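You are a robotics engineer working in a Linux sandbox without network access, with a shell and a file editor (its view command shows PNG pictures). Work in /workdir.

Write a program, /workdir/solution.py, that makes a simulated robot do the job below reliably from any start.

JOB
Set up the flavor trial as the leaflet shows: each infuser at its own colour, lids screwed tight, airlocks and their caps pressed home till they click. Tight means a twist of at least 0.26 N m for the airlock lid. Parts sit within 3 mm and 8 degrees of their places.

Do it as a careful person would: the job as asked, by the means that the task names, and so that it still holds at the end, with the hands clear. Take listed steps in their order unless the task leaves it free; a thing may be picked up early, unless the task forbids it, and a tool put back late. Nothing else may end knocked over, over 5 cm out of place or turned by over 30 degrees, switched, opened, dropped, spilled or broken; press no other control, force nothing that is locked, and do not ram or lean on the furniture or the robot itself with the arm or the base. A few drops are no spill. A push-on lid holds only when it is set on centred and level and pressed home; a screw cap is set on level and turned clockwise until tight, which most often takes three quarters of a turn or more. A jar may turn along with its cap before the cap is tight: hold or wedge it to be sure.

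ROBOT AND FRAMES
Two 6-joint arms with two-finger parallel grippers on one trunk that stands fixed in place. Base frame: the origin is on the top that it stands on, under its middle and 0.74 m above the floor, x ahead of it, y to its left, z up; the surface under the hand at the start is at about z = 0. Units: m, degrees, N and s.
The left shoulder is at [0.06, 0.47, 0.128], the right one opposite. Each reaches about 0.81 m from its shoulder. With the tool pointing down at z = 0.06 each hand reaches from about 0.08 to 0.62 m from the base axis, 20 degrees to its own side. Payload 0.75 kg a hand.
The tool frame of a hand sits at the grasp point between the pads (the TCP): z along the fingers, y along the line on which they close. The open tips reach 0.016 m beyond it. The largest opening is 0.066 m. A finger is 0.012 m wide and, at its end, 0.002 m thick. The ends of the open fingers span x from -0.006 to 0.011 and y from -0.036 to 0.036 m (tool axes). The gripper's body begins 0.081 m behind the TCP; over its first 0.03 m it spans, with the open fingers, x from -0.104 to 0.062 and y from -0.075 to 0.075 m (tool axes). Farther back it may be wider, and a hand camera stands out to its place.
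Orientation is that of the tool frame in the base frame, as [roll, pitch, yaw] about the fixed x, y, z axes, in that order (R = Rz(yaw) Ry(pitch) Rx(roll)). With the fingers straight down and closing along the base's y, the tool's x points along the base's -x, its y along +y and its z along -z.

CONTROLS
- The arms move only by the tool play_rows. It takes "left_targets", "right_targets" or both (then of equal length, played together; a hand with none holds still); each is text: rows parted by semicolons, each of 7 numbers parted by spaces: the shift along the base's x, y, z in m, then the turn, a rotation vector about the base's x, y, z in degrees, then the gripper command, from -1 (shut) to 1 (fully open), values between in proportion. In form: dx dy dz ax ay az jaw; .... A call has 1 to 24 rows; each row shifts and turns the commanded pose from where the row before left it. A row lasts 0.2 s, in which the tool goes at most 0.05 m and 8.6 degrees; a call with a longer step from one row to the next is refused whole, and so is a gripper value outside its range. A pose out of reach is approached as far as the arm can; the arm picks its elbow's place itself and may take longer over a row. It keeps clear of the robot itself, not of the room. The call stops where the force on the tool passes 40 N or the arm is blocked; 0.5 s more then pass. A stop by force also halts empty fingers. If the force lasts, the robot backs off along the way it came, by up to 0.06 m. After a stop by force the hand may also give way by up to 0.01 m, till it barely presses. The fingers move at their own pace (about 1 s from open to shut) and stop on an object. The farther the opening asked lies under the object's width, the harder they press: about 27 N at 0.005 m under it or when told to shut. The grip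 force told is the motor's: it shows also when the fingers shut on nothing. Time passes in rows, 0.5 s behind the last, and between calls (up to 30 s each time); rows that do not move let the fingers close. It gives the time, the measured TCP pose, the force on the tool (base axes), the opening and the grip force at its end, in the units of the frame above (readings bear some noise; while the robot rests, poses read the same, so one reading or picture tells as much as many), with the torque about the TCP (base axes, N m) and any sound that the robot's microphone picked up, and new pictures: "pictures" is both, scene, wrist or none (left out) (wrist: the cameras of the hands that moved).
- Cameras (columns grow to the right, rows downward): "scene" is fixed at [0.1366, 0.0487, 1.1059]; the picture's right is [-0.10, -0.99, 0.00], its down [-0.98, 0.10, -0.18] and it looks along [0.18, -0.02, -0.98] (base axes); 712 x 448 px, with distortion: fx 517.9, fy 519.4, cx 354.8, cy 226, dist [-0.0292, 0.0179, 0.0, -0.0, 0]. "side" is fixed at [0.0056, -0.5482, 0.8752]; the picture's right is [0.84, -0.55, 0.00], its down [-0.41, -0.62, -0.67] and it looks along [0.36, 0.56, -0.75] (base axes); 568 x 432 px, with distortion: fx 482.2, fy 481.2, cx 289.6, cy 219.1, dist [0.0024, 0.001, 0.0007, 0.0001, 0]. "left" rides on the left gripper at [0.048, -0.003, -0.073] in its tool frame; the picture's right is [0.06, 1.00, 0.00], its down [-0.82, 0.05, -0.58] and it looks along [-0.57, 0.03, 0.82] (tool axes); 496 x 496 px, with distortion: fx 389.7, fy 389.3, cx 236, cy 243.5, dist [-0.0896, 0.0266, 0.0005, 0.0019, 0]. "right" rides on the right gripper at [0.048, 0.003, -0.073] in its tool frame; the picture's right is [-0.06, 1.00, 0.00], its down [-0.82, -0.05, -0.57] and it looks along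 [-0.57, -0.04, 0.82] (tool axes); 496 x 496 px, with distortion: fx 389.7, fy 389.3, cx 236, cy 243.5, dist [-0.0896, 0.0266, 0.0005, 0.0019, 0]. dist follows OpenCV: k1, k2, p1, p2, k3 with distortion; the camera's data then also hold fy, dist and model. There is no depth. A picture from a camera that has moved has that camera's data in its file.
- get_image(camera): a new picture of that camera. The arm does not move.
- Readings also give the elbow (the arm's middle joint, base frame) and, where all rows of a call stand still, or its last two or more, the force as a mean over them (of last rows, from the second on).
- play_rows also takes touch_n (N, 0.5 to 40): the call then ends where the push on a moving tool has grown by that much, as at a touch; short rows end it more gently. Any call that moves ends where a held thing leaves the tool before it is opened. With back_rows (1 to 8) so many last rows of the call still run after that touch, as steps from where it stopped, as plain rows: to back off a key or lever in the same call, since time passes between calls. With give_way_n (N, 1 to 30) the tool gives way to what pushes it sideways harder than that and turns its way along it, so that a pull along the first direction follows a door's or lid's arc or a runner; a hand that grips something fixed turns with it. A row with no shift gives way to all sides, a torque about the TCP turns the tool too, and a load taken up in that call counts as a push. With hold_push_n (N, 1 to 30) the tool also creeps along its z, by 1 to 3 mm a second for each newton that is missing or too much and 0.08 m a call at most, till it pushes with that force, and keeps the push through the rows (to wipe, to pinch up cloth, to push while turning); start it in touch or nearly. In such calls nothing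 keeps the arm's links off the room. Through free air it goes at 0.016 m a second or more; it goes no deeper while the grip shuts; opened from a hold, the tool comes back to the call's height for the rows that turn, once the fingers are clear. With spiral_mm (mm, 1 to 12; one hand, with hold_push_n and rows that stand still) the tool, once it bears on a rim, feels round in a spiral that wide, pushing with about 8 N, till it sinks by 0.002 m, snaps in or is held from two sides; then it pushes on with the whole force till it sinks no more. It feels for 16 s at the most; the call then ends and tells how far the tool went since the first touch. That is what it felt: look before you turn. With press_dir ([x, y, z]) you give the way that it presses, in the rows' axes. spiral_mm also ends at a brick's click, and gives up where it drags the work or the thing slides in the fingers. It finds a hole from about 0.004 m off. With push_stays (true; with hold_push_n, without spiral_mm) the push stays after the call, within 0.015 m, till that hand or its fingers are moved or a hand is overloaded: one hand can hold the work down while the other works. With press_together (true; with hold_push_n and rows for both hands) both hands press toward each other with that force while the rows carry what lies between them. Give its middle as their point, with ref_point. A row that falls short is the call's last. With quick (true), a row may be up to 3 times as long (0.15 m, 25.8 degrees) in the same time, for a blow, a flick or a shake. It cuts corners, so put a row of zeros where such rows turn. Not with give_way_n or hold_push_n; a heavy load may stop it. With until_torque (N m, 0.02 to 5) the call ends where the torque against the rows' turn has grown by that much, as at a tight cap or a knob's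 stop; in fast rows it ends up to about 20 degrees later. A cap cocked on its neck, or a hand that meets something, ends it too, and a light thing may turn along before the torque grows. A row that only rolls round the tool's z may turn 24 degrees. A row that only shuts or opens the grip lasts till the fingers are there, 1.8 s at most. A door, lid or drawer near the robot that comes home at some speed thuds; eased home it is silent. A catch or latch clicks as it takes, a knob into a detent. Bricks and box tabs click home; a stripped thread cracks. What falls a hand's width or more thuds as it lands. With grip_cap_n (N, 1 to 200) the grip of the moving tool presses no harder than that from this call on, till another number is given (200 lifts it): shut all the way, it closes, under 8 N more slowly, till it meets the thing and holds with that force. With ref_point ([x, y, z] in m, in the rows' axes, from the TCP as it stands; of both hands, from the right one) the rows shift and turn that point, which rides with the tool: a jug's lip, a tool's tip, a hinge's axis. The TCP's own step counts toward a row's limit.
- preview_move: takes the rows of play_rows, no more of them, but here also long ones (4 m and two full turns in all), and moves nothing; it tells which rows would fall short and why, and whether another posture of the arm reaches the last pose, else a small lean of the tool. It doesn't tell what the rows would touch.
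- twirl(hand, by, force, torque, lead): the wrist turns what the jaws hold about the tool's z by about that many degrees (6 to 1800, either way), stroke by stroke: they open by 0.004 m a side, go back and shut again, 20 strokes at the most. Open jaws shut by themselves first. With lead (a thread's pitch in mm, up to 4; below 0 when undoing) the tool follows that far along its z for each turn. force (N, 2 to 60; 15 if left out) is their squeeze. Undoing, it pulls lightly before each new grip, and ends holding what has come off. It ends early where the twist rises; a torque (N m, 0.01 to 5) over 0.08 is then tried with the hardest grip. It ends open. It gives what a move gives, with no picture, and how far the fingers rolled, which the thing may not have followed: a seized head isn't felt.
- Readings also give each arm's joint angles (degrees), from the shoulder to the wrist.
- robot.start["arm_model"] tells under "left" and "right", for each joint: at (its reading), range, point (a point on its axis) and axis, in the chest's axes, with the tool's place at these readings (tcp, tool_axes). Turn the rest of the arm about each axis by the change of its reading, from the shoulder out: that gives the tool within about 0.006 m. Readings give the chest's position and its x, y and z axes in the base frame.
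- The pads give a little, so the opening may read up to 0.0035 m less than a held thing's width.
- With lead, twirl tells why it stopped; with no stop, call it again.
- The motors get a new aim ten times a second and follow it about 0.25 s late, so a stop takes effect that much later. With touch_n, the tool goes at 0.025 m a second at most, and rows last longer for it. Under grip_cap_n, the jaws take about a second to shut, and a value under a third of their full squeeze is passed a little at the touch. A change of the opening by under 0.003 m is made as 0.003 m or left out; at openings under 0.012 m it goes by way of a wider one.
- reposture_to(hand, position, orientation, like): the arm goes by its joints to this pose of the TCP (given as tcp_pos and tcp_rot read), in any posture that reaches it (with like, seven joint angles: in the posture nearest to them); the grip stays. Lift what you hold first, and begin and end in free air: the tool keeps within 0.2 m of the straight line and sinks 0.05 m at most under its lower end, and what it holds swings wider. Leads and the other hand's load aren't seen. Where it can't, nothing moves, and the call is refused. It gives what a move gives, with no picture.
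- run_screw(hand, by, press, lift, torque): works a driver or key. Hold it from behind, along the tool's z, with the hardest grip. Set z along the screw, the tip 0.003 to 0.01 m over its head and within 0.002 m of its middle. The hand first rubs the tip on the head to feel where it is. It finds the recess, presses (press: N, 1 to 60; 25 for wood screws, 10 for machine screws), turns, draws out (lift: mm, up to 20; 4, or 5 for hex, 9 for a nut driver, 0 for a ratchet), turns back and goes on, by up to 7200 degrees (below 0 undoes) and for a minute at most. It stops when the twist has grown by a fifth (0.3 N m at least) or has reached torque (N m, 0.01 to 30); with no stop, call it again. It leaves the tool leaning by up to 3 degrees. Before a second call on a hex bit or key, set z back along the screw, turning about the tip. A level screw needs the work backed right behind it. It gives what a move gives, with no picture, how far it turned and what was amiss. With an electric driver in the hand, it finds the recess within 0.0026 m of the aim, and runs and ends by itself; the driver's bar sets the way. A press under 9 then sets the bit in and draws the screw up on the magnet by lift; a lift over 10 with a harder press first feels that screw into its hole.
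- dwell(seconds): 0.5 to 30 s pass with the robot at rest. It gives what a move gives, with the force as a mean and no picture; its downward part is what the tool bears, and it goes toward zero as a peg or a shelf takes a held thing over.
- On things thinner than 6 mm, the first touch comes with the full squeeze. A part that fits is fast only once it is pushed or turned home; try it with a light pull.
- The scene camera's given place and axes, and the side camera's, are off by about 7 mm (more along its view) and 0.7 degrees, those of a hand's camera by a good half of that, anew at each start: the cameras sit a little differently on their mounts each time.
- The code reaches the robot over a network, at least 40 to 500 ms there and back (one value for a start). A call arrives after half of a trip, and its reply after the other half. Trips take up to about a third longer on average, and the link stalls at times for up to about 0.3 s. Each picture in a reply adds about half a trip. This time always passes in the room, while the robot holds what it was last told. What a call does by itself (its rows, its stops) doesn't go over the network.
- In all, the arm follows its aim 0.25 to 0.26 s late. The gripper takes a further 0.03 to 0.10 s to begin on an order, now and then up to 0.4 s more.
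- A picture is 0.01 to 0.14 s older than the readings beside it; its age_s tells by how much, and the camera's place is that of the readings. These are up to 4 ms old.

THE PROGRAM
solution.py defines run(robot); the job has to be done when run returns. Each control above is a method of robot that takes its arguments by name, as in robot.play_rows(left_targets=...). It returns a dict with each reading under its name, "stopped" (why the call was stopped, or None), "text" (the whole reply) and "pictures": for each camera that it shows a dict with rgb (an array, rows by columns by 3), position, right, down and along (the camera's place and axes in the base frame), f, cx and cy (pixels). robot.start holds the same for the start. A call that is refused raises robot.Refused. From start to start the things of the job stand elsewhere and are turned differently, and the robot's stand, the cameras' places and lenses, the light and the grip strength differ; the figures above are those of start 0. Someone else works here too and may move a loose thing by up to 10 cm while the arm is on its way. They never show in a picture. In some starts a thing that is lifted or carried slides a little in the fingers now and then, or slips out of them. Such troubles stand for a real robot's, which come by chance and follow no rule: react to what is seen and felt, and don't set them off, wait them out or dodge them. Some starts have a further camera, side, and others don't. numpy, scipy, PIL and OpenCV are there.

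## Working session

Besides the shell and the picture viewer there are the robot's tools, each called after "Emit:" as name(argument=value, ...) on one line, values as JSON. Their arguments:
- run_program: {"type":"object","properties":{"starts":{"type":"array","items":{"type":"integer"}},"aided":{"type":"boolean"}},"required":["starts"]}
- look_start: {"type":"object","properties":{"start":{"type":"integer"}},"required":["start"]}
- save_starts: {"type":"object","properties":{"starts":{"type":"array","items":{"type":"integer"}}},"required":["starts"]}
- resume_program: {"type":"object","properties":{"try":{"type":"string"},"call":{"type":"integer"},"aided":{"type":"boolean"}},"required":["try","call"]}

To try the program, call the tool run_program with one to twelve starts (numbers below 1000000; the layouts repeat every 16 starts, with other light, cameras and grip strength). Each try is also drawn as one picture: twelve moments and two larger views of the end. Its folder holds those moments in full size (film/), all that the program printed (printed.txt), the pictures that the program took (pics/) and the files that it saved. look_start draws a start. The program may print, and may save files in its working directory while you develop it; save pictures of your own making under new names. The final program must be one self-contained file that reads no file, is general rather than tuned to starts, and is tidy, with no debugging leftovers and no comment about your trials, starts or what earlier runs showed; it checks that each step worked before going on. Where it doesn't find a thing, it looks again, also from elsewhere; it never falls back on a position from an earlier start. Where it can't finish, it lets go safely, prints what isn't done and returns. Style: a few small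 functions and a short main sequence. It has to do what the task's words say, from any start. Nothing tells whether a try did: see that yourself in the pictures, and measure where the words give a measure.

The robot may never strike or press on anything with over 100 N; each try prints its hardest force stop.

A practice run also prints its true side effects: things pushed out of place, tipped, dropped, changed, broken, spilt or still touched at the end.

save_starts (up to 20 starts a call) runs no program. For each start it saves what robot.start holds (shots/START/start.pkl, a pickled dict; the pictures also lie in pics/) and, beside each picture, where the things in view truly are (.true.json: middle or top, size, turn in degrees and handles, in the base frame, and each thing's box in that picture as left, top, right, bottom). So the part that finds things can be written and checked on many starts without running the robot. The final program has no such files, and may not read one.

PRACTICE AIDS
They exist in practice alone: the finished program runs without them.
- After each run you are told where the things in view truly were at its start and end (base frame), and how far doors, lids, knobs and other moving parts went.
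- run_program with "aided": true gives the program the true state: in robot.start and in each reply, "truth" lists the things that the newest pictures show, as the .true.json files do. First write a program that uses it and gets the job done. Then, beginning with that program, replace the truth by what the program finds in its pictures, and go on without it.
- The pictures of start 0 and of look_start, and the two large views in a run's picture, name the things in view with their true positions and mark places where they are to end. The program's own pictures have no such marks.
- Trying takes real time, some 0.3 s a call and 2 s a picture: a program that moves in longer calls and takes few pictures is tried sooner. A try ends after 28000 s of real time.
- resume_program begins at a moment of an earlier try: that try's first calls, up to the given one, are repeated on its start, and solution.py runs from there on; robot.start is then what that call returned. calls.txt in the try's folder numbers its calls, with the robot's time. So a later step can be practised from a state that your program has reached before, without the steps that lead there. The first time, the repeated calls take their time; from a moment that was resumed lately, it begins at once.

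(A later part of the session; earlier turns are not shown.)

Emit:
run_program(starts=[176,177,178,179,181,182,183,185,187,188], aided=true)

```text
start 176: the program ran to its end; ended at 408 s after 219 calls; force stops 0; side effects: none; picture: runs/054_start176/film.png
truly, at the start (base frame, m): jar holder middle [0.33, 0.04, 0.017], turned -90.0 degrees; trial jar middle [0.13, 0.026, 0.048], turned -160.0 degrees; ginger infuser middle [0.456, 0.291, 0.024], turned 6.0 degrees; airlock bell middle [0.479, -0.149, 0.019], turned 88.0 degrees; trial jar middle [0.384, 0.421, 0.048], turned -169.0 degrees; berry infuser middle [0.279, 0.444, 0.024], turned 23.0 degrees; airlock bell middle [0.524, -0.013, 0.019], turned 76.0 degrees; trial jar middle [0.489, 0.406, 0.048], turned -41.0 degrees; mint infuser middle [0.343, 0.323, 0.024], turned -74.0 degrees; airlock bell middle [0.092, -0.085, 0.019], turned 157.0 degrees; stick thermometer middle [0.455, -0.05, 0.067], turned -90.0 degrees; airlock lid middle [0.232, -0.248, 0.011], turned 132.0 degrees; airlock body middle [0.407, 0.162, 0.018], turned -157.0 degrees; airlock cap middle [0.235, 0.197, 0.006], turned 169.0 degrees; airlock lid middle [0.337, -0.193, 0.011], turned -29.0 degrees; airlock body middle [0.484, 0.2, 0.018], turned 142.0 degrees
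truly, at the end (base frame, m): jar holder middle [0.33, 0.04, 0.017], turned -90.0 degrees; trial jar middle [0.334, -0.032, 0.056], turned -60.0 degrees; ginger infuser middle [0.456, 0.291, 0.024], turned 6.0 degrees; airlock bell middle [0.479, -0.149, 0.019], turned 88.0 degrees; trial jar middle [0.334, 0.062, 0.056], turned 22.0 degrees; berry infuser middle [0.279, 0.444, 0.024], turned 23.0 degrees; airlock bell middle [0.524, -0.013, 0.019], turned 76.0 degrees; trial jar middle [0.334, 0.157, 0.056], turned 12.0 degrees; mint infuser middle [0.343, 0.323, 0.024], turned -74.0 degrees; airlock bell middle [0.092, -0.085, 0.019], turned 157.0 degrees; stick thermometer middle [0.455, -0.05, 0.067], turned -90.0 degrees; airlock lid middle [0.232, -0.248, 0.011], turned 132.0 degrees; airlock body middle [0.407, 0.162, 0.018], turned -157.0 degrees; airlock cap middle [0.235, 0.197, 0.006], turned 169.0 degrees; airlock lid middle [0.337, -0.193, 0.011], turned -29.0 degrees; airlock body middle [0.484, 0.2, 0.018], turned 142.0 degrees
JARS [([330, 40, 17], 0), ([334, -32, 56], 0), ([334, 62, 56], 0), ([334, 157, 56], 0)] mishaps 0

start 177: the program ran to its end; ended at 512 s after 288 calls; force stops 0; side effects: none; picture: runs/054_start177/film.png
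truly, at the start (base frame, m): jar holder middle [0.315, -0.015, 0.017], turned -86.0 degrees; trial jar middle [0.149, 0.249, 0.048], turned -17.0 degrees; ginger infuser middle [0.465, 0.281, 0.024], turned -133.0 degrees; airlock bell middle [0.337, -0.379, 0.019], turned -133.0 degrees; trial jar middle [0.286, 0.253, 0.048], turned 98.0 degrees; berry infuser middle [0.188, 0.358, 0.024], turned -174.0 degrees; airlock bell middle [0.279, -0.304, 0.019], turned -22.0 degrees; trial jar middle [0.384, 0.24, 0.048], turned -78.0 degrees; mint infuser middle [0.287, 0.351, 0.024], turned -90.0 degrees; airlock bell middle [0.45, -0.264, 0.019], turned -107.0 degrees; stick thermometer middle [0.405, -0.1, 0.067], turned -90.0 degrees; airlock lid middle [0.178, -0.232, 0.011], turned 15.0 degrees; airlock body middle [0.476, 0.148, 0.018], turned -61.0 degrees; airlock cap middle [0.112, 0.1, 0.006], turned 139.0 degrees; airlock lid middle [0.305, -0.238, 0.011], turned -90.0 degrees; airlock body middle [0.488, -0.069, 0.018], turned -17.0 degrees
truly, at the end (base frame, m): jar holder middle [0.315, -0.015, 0.017], turned -86.0 degrees; trial jar middle [0.31, 0.104, 0.056], turned 54.0 degrees; ginger infuser middle [0.465, 0.281, 0.024], turned -133.0 degrees; airlock bell middle [0.337, -0.379, 0.019], turned -133.0 degrees; trial jar middle [0.324, -0.086, 0.056], turned -26.0 degrees; berry infuser middle [0.188, 0.358, 0.024], turned -174.0 degrees; airlock bell middle [0.279, -0.304, 0.019], turned -22.0 degrees; trial jar middle [0.317, 0.008, 0.056], turned -72.0 degrees; mint infuser middle [0.287, 0.351, 0.024], turned -90.0 degrees; airlock bell middle [0.45, -0.264, 0.019], turned -107.0 degrees; stick thermometer middle [0.405, -0.1, 0.067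], turned -90.0 degrees; airlock lid middle [0.178, -0.232, 0.011], turned 15.0 degrees; airlock body middle [0.476, 0.148, 0.018], turned -61.0 degrees; airlock cap middle [0.112, 0.1, 0.006], turned 139.0 degrees; airlock lid middle [0.305, -0.238, 0.011], turned -90.0 degrees; airlock body middle [0.488, -0.069, 0.018], turned -17.0 degrees
Trying again: a part slipped out of the left hand
JARS [([315, -15, 17], 0), ([310, 104, 56], 0), ([324, -86, 56], 0), ([317, 8, 56], 0)] mishaps 1

start 178: the program ran to its end; ended at 363 s after 218 calls; force stops 0; side effects: none; picture: runs/054_start178/film.png
truly, at the start (base frame, m): jar holder middle [0.33, -0.01, 0.017], turned -90.0 degrees; trial jar middle [0.139, 0.095, 0.048], turned 88.0 degrees; ginger infuser middle [0.517, 0.303, 0.024], turned 111.0 degrees; airlock bell middle [0.404, -0.053, 0.019], turned 117.0 degrees; trial jar middle [0.172, 0.298, 0.048], turned 62.0 degrees; berry infuser middle [0.368, 0.28, 0.024], turned -164.0 degrees; airlock bell middle [0.544, -0.291, 0.019], turned -175.0 degrees; trial jar middle [0.458, 0.216, 0.048], turned 141.0 degrees; mint infuser middle [0.38, 0.382, 0.024], turned 104.0 degrees; airlock bell middle [0.271, -0.35, 0.019], turned -154.0 degrees; stick thermometer middle [0.455, -0.1, 0.067], turned -90.0 degrees; airlock lid middle [0.22, -0.245, 0.011], turned -75.0 degrees; airlock body middle [0.487, -0.188, 0.018], turned 87.0 degrees; airlock cap middle [0.231, -0.014, 0.006], turned -95.0 degrees; airlock lid middle [0.356, -0.23, 0.011], turned -71.0 degrees; airlock body middle [0.275, 0.28, 0.018], turned 93.0 degrees
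truly, at the end (base frame, m): jar holder middle [0.33, -0.01, 0.017], turned -90.0 degrees; trial jar middle [0.333, 0.013, 0.056], turned -49.0 degrees; ginger infuser middle [0.517, 0.303, 0.024], turned 111.0 degrees; airlock bell middle [0.404, -0.053, 0.019], turned 117.0 degrees; trial jar middle [0.333, 0.108, 0.056], turned 65.0 degrees; berry infuser middle [0.368, 0.28, 0.024], turned -164.0 degrees; airlock bell middle [0.544, -0.291, 0.019], turned -175.0 degrees; trial jar middle [0.334, -0.082, 0.056], turned -79.0 degrees; mint infuser middle [0.38, 0.382, 0.024], turned 104.0 degrees; airlock bell middle [0.271, -0.35, 0.019], turned -154.0 degrees; stick thermometer middle [0.455, -0.1, 0.067], turned -90.0 degrees; airlock lid middle [0.22, -0.245, 0.011], turned -75.0 degrees; airlock body middle [0.487, -0.188, 0.018], turned 87.0 degrees; airlock cap middle [0.231, -0.014, 0.006], turned -95.0 degrees; airlock lid middle [0.356, -0.23, 0.011], turned -71.0 degrees; airlock body middle [0.275, 0.28, 0.018], turned 93.0 degrees
JARS [([330, -10, 17], 0), ([333, 13, 56], 0), ([333, 108, 56], 0), ([334, -82, 56], 0)] mishaps 0

start 179: the program ran to its end; ended at 378 s after 213 calls; force stops 0; side effects: none; picture: runs/054_start179/film.png
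truly, at the start (base frame, m): jar holder middle [0.277, 0.012, 0.017], turned 89.0 degrees; trial jar middle [0.188, 0.253, 0.048], turned -95.0 degrees; ginger infuser middle [0.391, 0.359, 0.024], turned -97.0 degrees; airlock bell middle [0.202, -0.12, 0.019], turned -112.0 degrees; trial jar middle [0.567, 0.199, 0.048], turned 136.0 degrees; berry infuser middle [0.202, 0.359, 0.024], turned 80.0 degrees; airlock bell middle [0.384, -0.335, 0.019], turned -156.0 degrees; trial jar middle [0.387, 0.192, 0.048], turned 56.0 degrees; mint infuser middle [0.293, 0.265, 0.024], turned -116.0 degrees; airlock bell middle [0.503, -0.072, 0.019], turned -129.0 degrees; stick thermometer middle [0.388, -0.083, 0.067], turned -101.0 degrees; airlock lid middle [0.178, -0.302, 0.011], turned 70.0 degrees; airlock body middle [0.477, 0.243, 0.018], turned -176.0 degrees; airlock cap middle [0.124, 0.043, 0.006], turned -60.0 degrees; airlock lid middle [0.285, -0.235, 0.011], turned -41.0 degrees; airlock body middle [0.137, 0.146, 0.018], turned 102.0 degrees
truly, at the end (base frame, m): jar holder middle [0.277, 0.012, 0.017], turned 89.0 degrees; trial jar middle [0.272, -0.011, 0.056], turned -126.0 degrees; ginger infuser middle [0.387, 0.362, 0.024], turned -97.0 degrees; airlock bell middle [0.202, -0.12, 0.019], turned -112.0 degrees; trial jar middle [0.27, -0.106, 0.056], turned 136.0 degrees; berry infuser middle [0.202, 0.359, 0.024], turned 80.0 degrees; airlock bell middle [0.384, -0.335, 0.019], turned -156.0 degrees; trial jar middle [0.274, 0.084, 0.056], turned 75.0 degrees; mint infuser middle [0.293, 0.265, 0.024], turned -116.0 degrees; airlock bell middle [0.503, -0.072, 0.019], turned -129.0 degrees; stick thermometer middle [0.388, -0.083, 0.067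], turned -101.0 degrees; airlock lid middle [0.178, -0.302, 0.011], turned 70.0 degrees; airlock body middle [0.477, 0.243, 0.018], turned -176.0 degrees; airlock cap middle [0.124, 0.043, 0.006], turned -60.0 degrees; airlock lid middle [0.285, -0.235, 0.011], turned -41.0 degrees; airlock body middle [0.137, 0.146, 0.018], turned 102.0 degrees
JARS [([277, 12, 17], 0), ([272, -11, 56], 0), ([270, -106, 56], 0), ([274, 84, 56], 0)] mishaps 0

start 181: the program ran to its end; ended at 372 s after 224 calls; force stops 0; side effects: none; picture: runs/054_start181/film.png
truly, at the start (base frame, m): jar holder middle [0.325, 0.024, 0.017], turned -95.0 degrees; trial jar middle [0.281, 0.271, 0.048], turned 16.0 degrees; ginger infuser middle [0.51, 0.406, 0.024], turned -179.0 degrees; airlock bell middle [0.582, -0.334, 0.019], turned 178.0 degrees; trial jar middle [0.064, 0.26, 0.048], turned -54.0 degrees; berry infuser middle [0.175, 0.33, 0.024], turned -79.0 degrees; airlock bell middle [0.29, -0.35, 0.019], turned -145.0 degrees; trial jar middle [0.172, 0.245, 0.048], turned -88.0 degrees; mint infuser middle [0.49, 0.281, 0.024], turned 171.0 degrees; airlock bell middle [0.44, -0.107, 0.019], turned -106.0 degrees; stick thermometer middle [0.42, -0.047, 0.067], turned -94.0 degrees; airlock lid middle [0.281, -0.204, 0.011], turned -94.0 degrees; airlock body middle [0.512, 0.01, 0.018], turned 40.0 degrees; airlock cap middle [0.221, 0.11, 0.006], turned 168.0 degrees; airlock lid middle [0.365, -0.192, 0.011], turned -86.0 degrees; airlock body middle [0.533, 0.186, 0.018], turned -136.0 degrees
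truly, at the end (base frame, m): jar holder middle [0.324, 0.024, 0.017], turned -95.0 degrees; trial jar middle [0.33, 0.046, 0.056], turned 168.0 degrees; ginger infuser middle [0.51, 0.406, 0.024], turned -179.0 degrees; airlock bell middle [0.582, -0.334, 0.019], turned 178.0 degrees; trial jar middle [0.322, -0.048, 0.056], turned 130.0 degrees; berry infuser middle [0.175, 0.33, 0.024], turned -79.0 degrees; airlock bell middle [0.29, -0.35, 0.019], turned -145.0 degrees; trial jar middle [0.338, 0.142, 0.056], turned -3.0 degrees; mint infuser middle [0.49, 0.281, 0.024], turned 171.0 degrees; airlock bell middle [0.44, -0.107, 0.019], turned -106.0 degrees; stick thermometer middle [0.42, -0.047, 0.067], turned -94.0 degrees; airlock lid middle [0.281, -0.204, 0.011], turned -94.0 degrees; airlock body middle [0.512, 0.01, 0.018], turned 40.0 degrees; airlock cap middle [0.221, 0.11, 0.006], turned 168.0 degrees; airlock lid middle [0.365, -0.192, 0.011], turned -86.0 degrees; airlock body middle [0.533, 0.186, 0.018], turned -136.0 degrees
Trying again: the jar is not where it was
JARS [([324, 24, 17], 0), ([330, 46, 56], 0), ([322, -48, 56], 0), ([338, 142, 56], 0)] mishaps 0

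start 182: the program ran to its end; ended at 481 s after 272 calls; force stops 0; side effects: none; picture: runs/054_start182/film.png
truly, at the start (base frame, m): jar holder middle [0.37, 0.013, 0.017], turned -90.0 degrees; trial jar middle [0.127, 0.222, 0.048], turned 154.0 degrees; ginger infuser middle [0.495, 0.329, 0.024], turned 55.0 degrees; airlock bell middle [0.28, -0.12, 0.019], turned -124.0 degrees; trial jar middle [0.264, 0.468, 0.048], turned 89.0 degrees; berry infuser middle [0.234, 0.286, 0.024], turned -51.0 degrees; airlock bell middle [0.452, -0.275, 0.019], turned -162.0 degrees; trial jar middle [0.502, 0.214, 0.048], turned -93.0 degrees; mint infuser middle [0.392, 0.299, 0.024], turned -39.0 degrees; airlock bell middle [0.4, -0.247, 0.019], turned 143.0 degrees; stick thermometer middle [0.473, -0.073, 0.067], turned -97.0 degrees; airlock lid middle [0.171, -0.154, 0.011], turned -153.0 degrees; airlock body middle [0.315, 0.238, 0.018], turned -6.0 degrees; airlock cap middle [0.258, 0.155, 0.006], turned -83.0 degrees; airlock lid middle [0.276, -0.238, 0.011], turned -179.0 degrees; airlock body middle [0.49, -0.206, 0.018], turned -63.0 degrees
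truly, at the end (base frame, m): jar holder middle [0.37, 0.013, 0.017], turned -90.0 degrees; trial jar middle [0.373, -0.059, 0.056], turned -38.0 degrees; ginger infuser middle [0.496, 0.329, 0.024], turned 55.0 degrees; airlock bell middle [0.28, -0.12, 0.019], turned -124.0 degrees; trial jar middle [0.374, 0.131, 0.056], turned -49.0 degrees; berry infuser middle [0.234, 0.286, 0.024], turned -51.0 degrees; airlock bell middle [0.452, -0.275, 0.019], turned -162.0 degrees; trial jar middle [0.374, 0.035, 0.056], turned 32.0 degrees; mint infuser middle [0.392, 0.299, 0.024], turned -39.0 degrees; airlock bell middle [0.4, -0.247, 0.019], turned 143.0 degrees; stick thermometer middle [0.473, -0.073, 0.067], turned -97.0 degrees; airlock lid middle [0.171, -0.154, 0.011], turned -153.0 degrees; airlock body middle [0.315, 0.238, 0.018], turned -6.0 degrees; airlock cap middle [0.258, 0.155, 0.006], turned -83.0 degrees; airlock lid middle [0.276, -0.238, 0.011], turned -179.0 degrees; airlock body middle [0.49, -0.206, 0.018], turned -63.0 degrees
Trying again: the jar's place is out of reach
Trying again: the jar's place is not seen
JARS [([370, 13, 17], 0), ([373, -59, 56], 0), ([374, 131, 56], 0), ([374, 35, 56], 0)] mishaps 2

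start 183: the program ran to its end; ended at 413 s after 242 calls; force stops 0; side effects: none; picture: runs/054_start183/film.png
truly, at the start (base frame, m): jar holder middle [0.335, 0.007, 0.017], turned -90.0 degrees; trial jar middle [0.076, 0.213, 0.048], turned -156.0 degrees; ginger infuser middle [0.483, 0.378, 0.024], turned 29.0 degrees; airlock bell middle [0.465, -0.34, 0.019], turned -33.0 degrees; trial jar middle [0.227, 0.419, 0.048], turned 15.0 degrees; berry infuser middle [0.138, 0.306, 0.024], turned -101.0 degrees; airlock bell middle [0.412, -0.284, 0.019], turned -67.0 degrees; trial jar middle [0.48, 0.156, 0.048], turned -66.0 degrees; mint infuser middle [0.268, 0.33, 0.024], turned 93.0 degrees; airlock bell middle [0.154, -0.116, 0.019], turned -102.0 degrees; stick thermometer middle [0.473, -0.107, 0.067], turned -89.0 degrees; airlock lid middle [0.204, -0.222, 0.011], turned -111.0 degrees; airlock body middle [0.418, -0.029, 0.026], turned 25.0 degrees; airlock cap middle [0.238, 0.262, 0.006], turned 163.0 degrees; airlock lid middle [0.34, -0.24, 0.011], turned 48.0 degrees; airlock body middle [0.368, 0.278, 0.018], turned -144.0 degrees
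truly, at the end (base frame, m): jar holder middle [0.335, 0.006, 0.017], turned -90.0 degrees; trial jar middle [0.338, 0.03, 0.056], turned -156.0 degrees; ginger infuser middle [0.483, 0.378, 0.024], turned 29.0 degrees; airlock bell middle [0.465, -0.34, 0.019], turned -33.0 degrees; trial jar middle [0.339, -0.065, 0.056], turned -174.0 degrees; berry infuser middle [0.138, 0.306, 0.024], turned -101.0 degrees; airlock bell middle [0.412, -0.284, 0.019], turned -67.0 degrees; trial jar middle [0.338, 0.125, 0.056], turned 95.0 degrees; mint infuser middle [0.268, 0.33, 0.024], turned 93.0 degrees; airlock bell middle [0.154, -0.116, 0.019], turned -102.0 degrees; stick thermometer middle [0.473, -0.107, 0.067], turned -89.0 degrees; airlock lid middle [0.204, -0.222, 0.011], turned -111.0 degrees; airlock body middle [0.418, -0.029, 0.026], turned 25.0 degrees; airlock cap middle [0.238, 0.262, 0.006], turned 163.0 degrees; airlock lid middle [0.34, -0.24, 0.011], turned 48.0 degrees; airlock body middle [0.368, 0.278, 0.018], turned -144.0 degrees
JARS [([335, 6, 17], 0), ([338, 30, 56], 0), ([339, -65, 56], 0), ([338, 125, 56], 0)] mishaps 0

start 185: the program ran to its end; ended at 535 s after 274 calls; force stops 0; side effects: none; picture: runs/054_start185/film.png
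truly, at the start (base frame, m): jar holder middle [0.28, -0.01, 0.017], turned -90.0 degrees; trial jar middle [0.162, 0.219, 0.048], turned 166.0 degrees; ginger infuser middle [0.389, 0.414, 0.024], turned 64.0 degrees; airlock bell middle [0.481, -0.311, 0.019], turned 141.0 degrees; trial jar middle [0.063, 0.223, 0.048], turned 109.0 degrees; berry infuser middle [0.268, 0.331, 0.024], turned -98.0 degrees; airlock bell middle [0.337, -0.347, 0.019], turned 121.0 degrees; trial jar middle [0.431, 0.211, 0.048], turned 179.0 degrees; mint infuser middle [0.349, 0.229, 0.024], turned 45.0 degrees; airlock bell middle [0.359, -0.193, 0.019], turned -38.0 degrees; stick thermometer middle [0.373, -0.094, 0.067], turned -86.0 degrees; airlock lid middle [0.106, -0.272, 0.011], turned -106.0 degrees; airlock body middle [0.461, -0.225, 0.018], turned 63.0 degrees; airlock cap middle [0.128, 0.129, 0.006], turned 86.0 degrees; airlock lid middle [0.36, -0.275, 0.011], turned -111.0 degrees; airlock body middle [0.252, 0.201, 0.018], turned 166.0 degrees
truly, at the end (base frame, m): jar holder middle [0.28, -0.01, 0.017], turned -90.0 degrees; trial jar middle [0.284, 0.012, 0.056], turned 166.0 degrees; ginger infuser middle [0.389, 0.414, 0.024], turned 64.0 degrees; airlock bell middle [0.481, -0.311, 0.019], turned 141.0 degrees; trial jar middle [0.283, -0.082, 0.056], turned -38.0 degrees; berry infuser middle [0.268, 0.331, 0.024], turned -98.0 degrees; airlock bell middle [0.337, -0.347, 0.019], turned 121.0 degrees; trial jar middle [0.283, 0.108, 0.056], turned 141.0 degrees; mint infuser middle [0.349, 0.229, 0.024], turned 45.0 degrees; airlock bell middle [0.359, -0.193, 0.019], turned -38.0 degrees; stick thermometer middle [0.372, -0.094, 0.067], turned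 -84.0 degrees; airlock lid middle [0.106, -0.272, 0.011], turned -106.0 degrees; airlock body middle [0.461, -0.225, 0.018], turned 63.0 degrees; airlock cap middle [0.128, 0.129, 0.006], turned 86.0 degrees; airlock lid middle [0.36, -0.275, 0.011], turned -111.0 degrees; airlock body middle [0.252, 0.201, 0.018], turned 166.0 degrees
JARS [([280, -10, 17], 0), ([284, 12, 56], 0), ([283, -82, 56], 0), ([283, 108, 56], 0)] mishaps 0

start 187: the program ran to its end; ended at 356 s after 219 calls; force stops 0; side effects: none; picture: runs/054_start187/film.png
truly, at the start (base frame, m): jar holder middle [0.28, -0.01, 0.017], turned -90.0 degrees; trial jar middle [0.189, -0.09, 0.048], turned -112.0 degrees; ginger infuser middle [0.523, 0.257, 0.024], turned -47.0 degrees; airlock bell middle [0.178, -0.182, 0.019], turned -142.0 degrees; trial jar middle [0.37, 0.31, 0.048], turned -4.0 degrees; berry infuser middle [0.139, 0.33, 0.024], turned 22.0 degrees; airlock bell middle [0.355, -0.137, 0.019], turned 59.0 degrees; trial jar middle [0.385, 0.194, 0.048], turned -32.0 degrees; mint infuser middle [0.294, 0.24, 0.024], turned -154.0 degrees; airlock bell middle [0.469, -0.085, 0.019], turned -45.0 degrees; stick thermometer middle [0.405, -0.1, 0.067], turned -90.0 degrees; airlock lid middle [0.075, -0.164, 0.011], turned 87.0 degrees; airlock body middle [0.362, 0.031, 0.018], turned 162.0 degrees; airlock cap middle [0.136, 0.121, 0.006], turned -71.0 degrees; airlock lid middle [0.17, -0.262, 0.011], turned 118.0 degrees; airlock body middle [0.464, 0.109, 0.018], turned -151.0 degrees
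truly, at the end (base frame, m): jar holder middle [0.28, -0.01, 0.017], turned -90.0 degrees; trial jar middle [0.283, -0.082, 0.056], turned -112.0 degrees; ginger infuser middle [0.523, 0.257, 0.024], turned -47.0 degrees; airlock bell middle [0.178, -0.182, 0.019], turned -142.0 degrees; trial jar middle [0.283, 0.013, 0.056], turned -18.0 degrees; berry infuser middle [0.139, 0.33, 0.024], turned 22.0 degrees; airlock bell middle [0.355, -0.137, 0.019], turned 59.0 degrees; trial jar middle [0.283, 0.108, 0.056], turned 78.0 degrees; mint infuser middle [0.294, 0.24, 0.024], turned -154.0 degrees; airlock bell middle [0.469, -0.085, 0.019], turned -45.0 degrees; stick thermometer middle [0.405, -0.1, 0.067], turned -90.0 degrees; airlock lid middle [0.075, -0.164, 0.011], turned 87.0 degrees; airlock body middle [0.362, 0.031, 0.018], turned 162.0 degrees; airlock cap middle [0.136, 0.121, 0.006], turned -71.0 degrees; airlock lid middle [0.17, -0.262, 0.011], turned 118.0 degrees; airlock body middle [0.464, 0.109, 0.018], turned -151.0 degrees
JARS [([280, -10, 17], 0), ([283, -82, 56], 0), ([283, 13, 56], 0), ([283, 108, 56], 0)] mishaps 0

start 188: the program ran to its end; ended at 379 s after 216 calls; force stops 0; side effects: none; picture: runs/054_start188/film.png
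truly, at the start (base frame, m): jar holder middle [0.291, -0.011, 0.017], turned -90.0 degrees; trial jar middle [0.111, 0.317, 0.048], turned 90.0 degrees; ginger infuser middle [0.371, 0.258, 0.024], turned -18.0 degrees; airlock bell middle [0.192, -0.193, 0.019], turned -38.0 degrees; trial jar middle [0.098, 0.193, 0.048], turned -2.0 degrees; berry infuser middle [0.234, 0.373, 0.024], turned -11.0 degrees; airlock bell middle [0.09, -0.271, 0.019], turned -167.0 degrees; trial jar middle [0.185, 0.224, 0.048], turned -102.0 degrees; mint infuser middle [0.386, 0.388, 0.024], turned -152.0 degrees; airlock bell middle [0.201, -0.367, 0.019], turned -73.0 degrees; stick thermometer middle [0.389, -0.045, 0.067], turned -91.0 degrees; airlock lid middle [0.055, -0.134, 0.011], turned 95.0 degrees; airlock body middle [0.476, 0.134, 0.018], turned -13.0 degrees; airlock cap middle [0.105, 0.006, 0.006], turned 6.0 degrees; airlock lid middle [0.31, -0.263, 0.011], turned -109.0 degrees; airlock body middle [0.475, 0.248, 0.018], turned -124.0 degrees
truly, at the end (base frame, m): jar holder middle [0.291, -0.011, 0.017], turned -90.0 degrees; trial jar middle [0.294, 0.107, 0.056], turned 90.0 degrees; ginger infuser middle [0.371, 0.258, 0.024], turned -18.0 degrees; airlock bell middle [0.192, -0.193, 0.019], turned -38.0 degrees; trial jar middle [0.296, -0.083, 0.056], turned -172.0 degrees; berry infuser middle [0.234, 0.373, 0.024], turned -11.0 degrees; airlock bell middle [0.09, -0.271, 0.019], turned -167.0 degrees; trial jar middle [0.294, 0.012, 0.056], turned 156.0 degrees; mint infuser middle [0.386, 0.388, 0.024], turned -152.0 degrees; airlock bell middle [0.201, -0.367, 0.019], turned -73.0 degrees; stick thermometer middle [0.389, -0.045, 0.067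], turned -91.0 degrees; airlock lid middle [0.055, -0.134, 0.011], turned 95.0 degrees; airlock body middle [0.476, 0.134, 0.018], turned -13.0 degrees; airlock cap middle [0.105, 0.006, 0.006], turned 6.0 degrees; airlock lid middle [0.31, -0.263, 0.011], turned -109.0 degrees; airlock body middle [0.475, 0.248, 0.018], turned -124.0 degrees
JARS [([291, -11, 17], 0), ([294, 107, 56], 0), ([296, -83, 56], 0), ([294, 12, 56], 0)] mishaps 0
```

```bash
cd /workdir; grep -h LAID runs/054_start*/dev.txt | wc -l; grep -h "pick_up ->" runs/054_start*/dev.txt | awk '{print $9,$15}' | sort | uniq -c | sort -k1nr | head -30 | tr '\n' ';'; echo; grep -v "genexpr\|refine" runs/054_start182/dev.txt | awk '/=== advance/{f=1} f' | cut -c1-190 | head -90
```

```text
20
      8 -42 7.1;      6 -42 7.0;      5 -42 1.2;      3 -42 7.2;      3 0 0.1;      2 -24 2.0;      2 -42 7.3;      2 -42 7.4;      1 -0 1.0;      1 -12 0.5;      1 -12 1.2;      1 -12 1.9;      1 -24 1.9;      1 -24 2.2;      1 -41 1.3;      1 -41 8.2;      1 -42 1.1;      1 -42 1.4;      1 -42 1.6;      1 -42 1.7;      1 -42 1.8;      1 -43 1.4;      1 -44 1.3;      1 -55 2.4;      1 -55 2.6;      1 -55 9.7;      1 -56 2.6;      1 0 0.2;      1 0 0.3;      1 0 1.0;
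[110] === advance jar t 206
[110] pick_up jar left slot 0 tilt -42 head -125 open 66 cost 1.9 turn True at [382.1 397.1  27.7]
[113]   fit examine jar 0.54/0.95 moved [-0.7 -1.8 -0.5] tilt 90.5 | err [-5.6  1.3  0.2] tilt 90
[116]   fit examine jar 0.52/0.97 moved [-0.3 -0.1  0.1] tilt 90.9 | err [-5.8  1.2  0.3] tilt 90
[117] reach_in -> [0.6 0.2 0.1] F [11.   1.8 -4.6] Mz -0.02 w 65.9 g 0
[118] pick_up -> jar left slot 0 tilt -42 head -125 open 66 cost 1.1 turn True at [381.2 395.2  27.3] F [3.4 0.4 0.5] Mz 0.11 w 51.5 g 19 grasp off [3.4 0.  4.9]
[121]   fit see_held jar 0.48/0.83 moved [1.  1.  1.1] tilt 1.4 | err [-2.9  0.6  0.3] tilt 1
[121]   fit see_place holder 0.67/0.25 moved [-0.9 -1.5  0.3] tilt 0.0 | err [-3.2 -0.2  0.3] tilt 0
[135] lower -> None s(1.2,0.8,-2.2) s(-0.0,-0.7,-1.0) s(0.1,0.5,-0.2) 36(-0.2,0.3,0.8|2) 32(-0.4,0.5,0.8|2) 28(0.1,0.5,1.9|4) 25(0.3,0.6,1.5|3) 21(0.3,0.1,1.7|2) 18(0.3,0.2,1.3|3) 14(0.0,0.7
[136]   fit see_held jar 0.56/0.85 moved [ 0.  -0.6  0.2] tilt 0.4 | err [-3.   0.4  0.7] tilt 0
[140]   fit check_seat jar 0.54/0.96 moved [-0.5  0.1  0.1] tilt 0.3 | err [-3.   0.3  0.1] tilt 0
[140]   fit check_seat jar 0.54/0.96 moved [-0.5  0.1 -3.9] tilt 0.4 | err [-3.   0.3  0.2] tilt 0
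[140] === advance jar t 247
[140] pick_up jar left slot 2 tilt -24 head -80 open 66 cost 2.8 turn True at [124.  220.   47.8]
[143]   fit examine jar 0.66/1.00 moved [ 0.   2.3 -1.3] tilt 0.1 | err [-3.   0.3 -1.6] tilt 0
[147]   fit examine jar 0.71/1.00 moved [-0.5 -0.   0.1] tilt 0.3 | err [-3.5  0.3 -1.5] tilt 0
[148] reach_in -> [ 0.  -1.7  1.3] F [ 1.4 -0.3  3.4] Mz -0.06 w 65.9 g 0
[149] pick_up -> jar left slot 2 tilt -24 head -80 open 66 cost 2.0 turn True at [123.5 222.3  46.5] F [-0.7 -2.   1.4] Mz 0.01 w 52.3 g 19 grasp off [3.8 0.  2.2]
[149] !!! MISHAP the jar's place is out of reach
[149] === recover
[149] set_down jar
[152]   fit see_held jar 0.66/0.81 moved [ 0.5 -0.2 -0.4] tilt 0.3 | err [-2.6  0.2 -0.6] tilt 0
[162]   fit check_holder holder 0.62/0.82 moved [ 0.9  1.9 -0.9] tilt 0.0 | err [-2.3  1.7 -0.9] tilt 0
[162]   fit check_holder holder 0.62/0.82 moved [ 0.9  1.9 -0.9] tilt 0.0 | err [-2.3  1.8 -0.9] tilt 0
[162] spot -> holder 0.53 [366.  16.]
[162]   fit check_holder holder 0.59/1.00 moved [ 1.7 -1.3 -1. ] tilt 0.0 | err [-2.3  1.7 -1. ] tilt 0
[162] === advance jar t 282
[162] pick_up jar left slot 2 tilt -24 head -80 open 66 cost 2.8 turn True at [100.  200.   42.8]
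[166]   fit examine jar 0.66/0.98 moved [0.6 2.  3.7] tilt 0.2 | err [-2.4 -0.  -1.6] tilt 0
[170]   fit examine jar 0.73/1.00 moved [ 0.3 -0.1  0.1] tilt 0.2 | err [-2.1 -0.1 -1.5] tilt 0
[171] reach_in -> [ 0.1 -0.8  0. ] F [ 1.5 -1.3  2.7] Mz -0.13 w 65.9 g 0
[172] pick_up -> jar left slot 2 tilt -24 head -80 open 66 cost 2.0 turn True at [100.9 201.9  46.5] F [ 1.8 -1.   2.6] Mz -0.12 w 51.9 g 19 grasp off [2.6 0.  2.8]
[176]   fit see_held jar 0.63/0.80 moved [-0.4  0.3 -0.1] tilt 0.1 | err [-2.9  1.9 -1.1] tilt 0
[176]   fit see_place holder 0.66/0.31 moved [0.3 2.3 0.3] tilt 0.1 | err [-2.9  2.1  0.3] tilt 0
[190] lower -> None s(-1.4,0.3,-0.3) s(-0.5,-1.0,0.6) s(0.1,0.6,-1.0) 36(-0.2,0.4,-1.8|3) 32(-1.5,0.5,-3.1|0) 28(-1.0,-0.6,-0.3|4) 25(-0.4,-0.3,0.3|3) 21(-0.9,0.2,-0.3|3) 18(-0.7,0.4,-1.0|3)
[191]   fit see_held jar 0.66/0.80 moved [-0.4  0.   0. ] tilt 0.0 | err [-3.2  2.1 -2. ] tilt 0
[195]   fit check_seat jar 0.67/1.00 moved [-0.9  0.4 -0.2] tilt 0.2 | err [-2.8  2.3 -0.2] tilt 0
[195]   fit check_seat jar 0.67/1.00 moved [-0.8  0.3 -5.9] tilt 0.2 | err [-2.7  2.2 -1.9] tilt 0
[195] === advance jar t 334
[195] pick_up jar left slot 1 tilt 70 head 61 open 66 cost 8.5 turn True at [459.1 252.2  28.5]
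[198]   fit examine jar 0.48/0.66 moved [ 0.9  1.4 -2.5] tilt 85.7 | err [-4.   3.6 -1. ] tilt 90
[202]   fit examine jar 0.38/0.98 moved [-0.5 -2.2  0.6] tilt 90.5 | err [-4.4  1.4 -0.3] tilt 90
[206]   fit examine jar 0.41/0.66 moved [ 0.6  2.3 -0.5] tilt 84.0 | err [-3.8  3.7 -0.8] tilt 90
[209]   fit examine jar 0.37/0.66 moved [ 0.5  0.9 -0.2] tilt 80.6 | err [-3.3  4.6 -1. ] tilt 90
[214] reach_in -> [0.8 0.2 0.1] F [2.1 0.5 3.5] Mz 0.05 w 65.9 g 0
[215] pick_up -> jar left slot 1 tilt 60 head 62 open 66 cost 8.5 turn True at [460.7 254.6  26. ] F [0.1 1.9 5.6] Mz 0.09 w 51.5 g 19 grasp off [3.6 0.  1. ]
[219]   fit see_held jar 0.38/0.60 moved [ 0.3 -0.2 -2.3] tilt 8.6 | err [-3.   1.2  1.3] tilt 9
[219]   fit see_place holder 0.00/0.00 moved [0. 0. 0.] tilt 0.0 | err [-2.9  2.1  0. ] tilt 0
[219] !!! MISHAP the jar's place is not seen
[219] === recover
[219] set_down jar
[224]   fit see_held jar 0.35/0.60 moved [-1.8  0.3  0.3] tilt 0.5 | err [-5.7  0.6  2.3] tilt 1
[236]   fit check_holder holder 0.62/0.64 moved [ 0.6 -0.7 -0.8] tilt 0.0 | err [-2.3  1.5 -0.8] tilt 0
[236]   fit check_holder holder 0.62/0.64 moved [ 0.6 -0.6 -0.8] tilt 0.0 | err [-2.3  1.5 -0.8] tilt 0
[236] spot -> holder 0.51 [366.  16.]
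[236]   fit check_holder holder 0.56/1.00 moved [ 1.5 -1.3 -1. ] tilt 0.0 | err [-2.5  1.7 -1. ] tilt 0
[236] === advance jar t 428
[236] pick_up jar left slot 1 tilt 0 head 40 open 66 cost 1.4 turn True at [100.  200.   42.8]
[240]   fit examine jar 0.55/1.00 moved [2.6 1.8 5. ] tilt 0.1 | err [-3.4  0.8 -0.2] tilt 0
[243]   fit examine jar 0.57/1.00 moved [-0.  -0.   0.7] tilt 0.3 | err [-3.4  0.7  0.5] tilt 0
[244] reach_in -> [-0.2 -0.5 -0.4] F [ 1.7 -0.4  3.7] Mz -0.09 w 65.9 g 0
[245] pick_up -> jar left slot 1 tilt 0 head 40 open 66 cost 1.2 turn True at [102.6 201.7  48.5] F [ 1.3 -3.2  4.7] Mz -0.05 w 52.6 g 19 grasp off [2.8 0.  3.4]
[248]   fit see_held jar 0.44/0.78 moved [-0.5 -0.4  0.3] tilt 0.2 | err [-2.9  1.6  2.2] tilt 0
[248]   fit see_place holder 0.72/0.18 moved [ 0.1 -0.4  0.8] tilt 0.0 | err [-2.7  1.7  0.8] tilt 0
[263] lower -> None s(-0.7,-0.4,2.1) s(-0.8,-0.8,2.0) 36(-1.0,-1.0,2.9|2) 32(-1.8,-0.4,0.7|3) 28(-0.7,0.1,1.0|2) 25(-0.9,-0.4,1.7|2) 21(-0.8,-0.1,1.7|2) 18(-1.0,-0.2,1.5|2) 14(-1.0,-0.1,3.3|
[264]   fit see_held jar 0.45/0.78 moved [-0.3  0.2  0.1] tilt 0.2 | err [-3.4  1.1  0.7] tilt 0
[268]   fit check_seat jar 0.54/1.00 moved [-0.5 -0.6 -0.5] tilt 0.2 | err [-2.9  2.2  0.1] tilt 0
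[268]   fit check_seat jar 0.54/1.00 moved [-0.5 -0.6 -4.4] tilt 0.3 | err [-3.   2.1  0.2] tilt 0
[272] END t 481 real 537 cpu 62 mem 323
```

```bash
cd /workdir && cat src/10_arm.py; grep -l "out of reach" runs/0[45]*/dev.txt; grep -c "place is not seen" runs/0[45]*/dev.txt | grep -v ":0"
```

```text
# ---------------------------------------------------------------- arms

ELBOW, FOREARM, HAND = np.array([0.0595, 0.0, 0.3]), 0.3, 0.2
LOWEST, HIGHEST = DEG * np.array([[-172, -100, 5, -172, -102, -172], [172, 68, 170, 172, 122, 172]])
FRICTION_BAND = DEG * np.array([0.3, 0.55, 0.5, 0.14, 0.1, 0.2])
STIFFNESS = np.array([200, 230, 240, 80, 80, 80])
WIDEST, PAD = 0.066, 0.003
CAMERA = shift(0.048, 0, -0.073) @ pitch(-35 * DEG)


def box(x0, x1, y, z0, z1):
    """Balls (x, y, z, radius) that fill a box."""
    return [(*p, 0.005) for p in product(*(np.linspace(a, b, int((b - a) / 0.024) + 2) for a, b in ((x0, x1), (-y, y), (z0, z1))))]


BULK = np.array(box(-0.027, 0.027, 0.075, -0.11, -0.06) + box(0.03, 0.062, 0.02, -0.1, -0.066) + box(-0.12, -0.03, 0.03, -0.13, -0.081)
                + [(0, 0, z, 0.045) for z in (-0.14, -0.18, -0.22)])
FINGER = np.array([(x, y, z, 0) for z in np.linspace(0.015, -0.057, 10) for y in (0, 0.0086 - 0.44 * z) for x in
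                   np.linspace(np.interp(z, [-0.057, 0.015], [-0.03, -0.0025]), np.interp(z, [-0.055, -0.04, 0.015], [0.028, 0.017, 0.008]), 3)])


def finger_outlines(opening):
    """The corners of what each finger hides from the hand's camera, in the tool frame."""
    corners = np.array([(-0.003, 0, 0.015), (0.009, 0, 0.015), (-0.014, 0, -0.05), (0.022, 0.014, -0.04), (0, 0.06, -0.04)]) + [0, opening / 2, 0]
    return np.array([corners, corners * [1, -1, 1]])


def leaning(heading, tilt=0.0):
    """The tool pointing down, leant by tilt toward the heading, which is also the way that its camera looks."""
    return spin(heading) @ pitch(np.pi - tilt)


class Arm:
    """One arm. Its joint readings are off by constant angles (offset), and so is the seat of its camera (mount)."""

    def __init__(self, robot, name):
        self.robot, self.name = robot, name
        self.sign = -1 if name == "left" else 1
        self.shoulder = np.add(robot.start["arm_model"][name]["point"][1], robot.start["chest position"])
        self.offset, self.slack, self.opening, self.bumps = np.zeros(6), np.zeros(6), WIDEST, []
        self.held, self.grasp, self.parked, self.clicked = None, None, False, False
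        self.read(robot.start)
        self.aim, self.command = self.q, self.pose
        self.mount = inv(self.pose) @ View(robot.start["pictures"][name]).pose

    def links(self, q):
        """The poses of elbow and tool."""
        s = self.sign
        elbow = shift(*self.shoulder) @ spin(s * q[0]) @ pitch(q[1]) @ shift(*ELBOW) @ pitch(q[2])
        return elbow, elbow @ shift(z=FOREARM) @ spin(s * q[3]) @ pitch(q[4]) @ spin(s * q[5]) @ shift(z=HAND)

    def forward(self, q):
        return self.links(q)[1]

    def span(self, pose):
        return norm(pose[:3, 3] - HAND * pose[:3, 2] - self.shoulder)

    def inverse(self, pose):
        s, upper, kink = self.sign, norm(ELBOW), np.arctan2(ELBOW[0], ELBOW[2])
        wrist, span = pose[:3, 3] - HAND * pose[:3, 2] - self.shoulder, np.clip(self.span(pose), 0.05, 0.6057)
        lift = np.arctan2(norm(wrist[:2]), wrist[2]) - kink - np.arccos((upper**2 + span**2 - FOREARM**2) / (2 * upper * span))
        bend = np.pi + kink - np.arccos((upper**2 + FOREARM**2 - span**2) / (2 * upper * FOREARM))
        m = (spin(bearing(wrist)) @ pitch(lift + bend)).T @ pose
        return np.array([s * bearing(wrist), lift, bend, s * bearing(m[:, 2]), np.arccos(np.clip(m[2, 2], -1, 1)),
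                         s * np.arctan2(m[2, 1], -m[2, 0])])

    def joints(self, pose):
        """The joint angles for a pose, as far as their ranges allow."""
        return self.inverse(pose).clip(LOWEST, HIGHEST)

    def strain(self, pose):
        """What it costs to work at a pose: nothing while the joints are far from their limits and the hand has met nothing there."""
        q, span = self.inverse(pose), self.span(pose)
        limits = np.maximum(LOWEST - q, q - HIGHEST)
        if span > 0.604 or limits.max() > 0 or q[4] < 12 * DEG:
            return np.inf
        bumps = sum(norm((bump - pose)[:3, 3]) < 0.03 and angle_between(bump, pose) < 25 * DEG for bump in self.bumps)
        return (8 * bumps + excess(limits, -12 * DEG, 5 * DEG).sum() + excess(span, 0.565, 0.018) + excess(span, 0.594, 0.002)
                + excess(-span, -0.26, 0.03) + excess(-q[4], -30 * DEG, 10 * DEG) + excess(abs(q[3]), 20 * DEG, 70 * DEG))

    def balls(self, pose, opening, load=None):
        """Middles and radii of balls that stand for forearm and hand, and for a load given by its outline in the tool frame."""
        finger = FINGER + [0, opening / 2, 0, 0]
        balls = np.vstack([BULK, finger, finger * [1, -1, 1, 1], np.zeros((0, 4)) if load is None else np.c_[load, 0 * load[:, 0]]])
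        forearm = np.linspace(self.links(self.inverse(pose))[0][:3, 3], pose[:3, 3] - HAND * pose[:3, 2], 7)
        return np.vstack([apply(pose, balls[:, :3]), forearm]), np.r_[balls[:, 3], [0.045] * 7]

    def raised(self, pose, level):
        """The pose lifted to a level, and drawn in toward the shoulder where it would be out of reach there."""
        pose = shift(z=max(level - pose[2, 3], 0)) @ pose
        wrist = pose[:3, 3] - HAND * pose[:3, 2] - self.shoulder
        return shift(*wrist[:2] * min(np.sqrt(0.597**2 - wrist[2]**2) / norm(wrist[:2]) - 1, 0)) @ pose

    def leaning_on(self, force):
        """How far the joints have to be led beyond their place to bear on something with a force."""
        return np.array([(self.forward(self.q + e) - self.pose)[:3, 3] @ force for e in 1e-5 * np.eye(6)]) / 1e-5 / STIFFNESS

    def read(self, reply):
        self.reply = reply
        turn = Rotation.from_euler("xyz", reply[self.name + "_tcp_rot"], degrees=True).as_rotvec()
        self.q = self.inverse(motion(np.r_[reply[self.name + "_tcp_pos"], turn])) + self.offset
        self.pose = self.forward(self.q)
        self.width = reply[self.name + "_grip_width"]

    def play(self, path, band=FRICTION_BAND, **stops):
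        """Leads the joints through the path, allowing for their friction. Gives the reason if the robot stopped short."""
        q, rows, lead = self.aim, [], self.inverse(self.command) - self.aim - self.slack
        for goal in path:
            self.slack += (np.sign(goal - q) * band - self.slack) * np.minimum(abs(goal - q) / (0.3 * DEG), 1)
            q, before, self.command = goal, self.command, self.forward((goal + self.slack + lead).clip(LOWEST - 2.5 * DEG, HIGHEST + 2.5 * DEG))
            step = np.r_[(self.command - before)[:3, 3], twist_of(self.command @ inv(before))[3:] / DEG]
            n = int(max(norm(step[:3]) / 0.049, norm(step[3:]) / 8.5)) + 1
            rows += [" ".join(f"{v:.6f}" for v in [*step / n, 2 * self.opening / WIDEST - 1])] * n
        self.aim, self.parked = q, False
        for k in range(0, len(rows), 24):
            self.read(self.robot.play_rows(**{self.name + "_targets": ";".join(rows[k:k + 24])}, **stops))
            self.clicked |= bool(re.search("^heard.*(snap|click)", self.reply["text"], re.M))
            if self.reply["stopped"]:
                self.halt()
                return self.reply["stopped"]
        if norm((self.pose - self.forward(q))[:3, 3]) > 0.08 or angle_between(self.pose, self.forward(q)) > 15 * DEG:
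            self.halt()
            self.anchor()
            return "fell short"

    def relax(self):
        """Stops pushing, and stays where it is."""
        self.play([self.q], band=0)

    def halt(self):
        self.aim, self.command, self.slack = self.q, self.forward(self.q - self.offset), np.zeros(6)

    def anchor(self):
        """Sends the arm to the pose that it was led to, so that the robot's commanded pose is known exactly."""
        turn = Rotation.from_matrix(self.command[:3, :3]).as_euler("xyz", degrees=True)
        with suppress(self.robot.Refused):
            self.read(self.robot.reposture_to(hand=self.name, position=self.command[:3, 3].tolist(), orientation=turn.tolist(),
                                              like=self.reply[self.name + "_joint angles"]))
        self.aim = self.q

    def go(self, path):
        stopped = self.play(path)
        if stopped and "left the tool" in stopped:
            raise Slip(f"a part slipped out of the {self.name} hand")
        if stopped:
            self.bumps.append(self.forward(path[-1]))
            self.blocked()

    def blocked(self, why="the hand has met something"):
        """Gives a step up, and notes the pose as one to keep away from."""
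        self.bumps.append(self.pose)
        raise Mishap(why)

    def line(self, pose, step=0.03, start=None):
        """The joint path that takes the tool straight to a pose."""
        start = self.forward(self.aim) if start is None else start
        way = twist_of(inv(start) @ pose)
        n = int(max(norm(way[:3]) / step, norm(way[3:]) / 0.12)) + 1
        return [self.joints(start @ motion(way * k / n)) for k in range(1, n + 1)]

    def swing(self, q, start=None):
        """The joint path that turns all joints evenly."""
        start = self.aim if start is None else start
        n = int((abs(q - start) / [0.07, 0.07, 0.07, 0.12, 0.12, 0.13]).max()) + 1
        return [start + (q - start) * k / n for k in range(1, n + 1)]

    def settle(self, pose, within=0.7 * MM, tries=4):
        """Corrects what the soft joints leave, coming in from the side from which the tool will go on down."""
        goal = self.inverse(pose)
        back = goal - np.where(self.inverse(shift(z=-0.015) @ pose) - goal < -1e-3, -1, 1) * 0.35 * DEG
        for k in range(tries):
            self.aim = self.q if k < 2 else (self.q + goal) / 2
            self.go([back, back, (back + goal) / 2, goal])
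            miss = norm((self.pose - pose)[:3, 3] * [1, 1, 0.4])
            if miss < within:
                break
            if k and miss > 0.006:
                self.blocked()

    def grip(self, opening, force=20):
        self.opening = min(opening, WIDEST)
        self.play([self.aim], grip_cap_n=force)

    def view(self, picture=None):
        """A picture of the hand's camera, with the fingers marked as hiding what lies behind them."""
        picture = picture or self.robot.get_image(camera=self.name)["pictures"][self.name]
        view = View(picture, self.pose @ self.mount)
        for finger in finger_outlines(self.width):
            view.hide(finger, self.pose)
        return view


runs/046_start67/dev.txt
runs/048_start106/dev.txt
runs/049_start112/dev.txt
runs/049_start115/dev.txt
runs/049_start118/dev.txt
runs/049_start120/dev.txt
runs/049_start125/dev.txt
runs/051_start148/dev.txt
runs/051_start150/dev.txt
runs/052_start164/dev.txt
runs/054_start182/dev.txt
runs/049_start120/dev.txt:1
runs/053_start177/dev.txt:1
runs/053_start182/dev.txt:1
runs/054_start182/dev.txt:1
```

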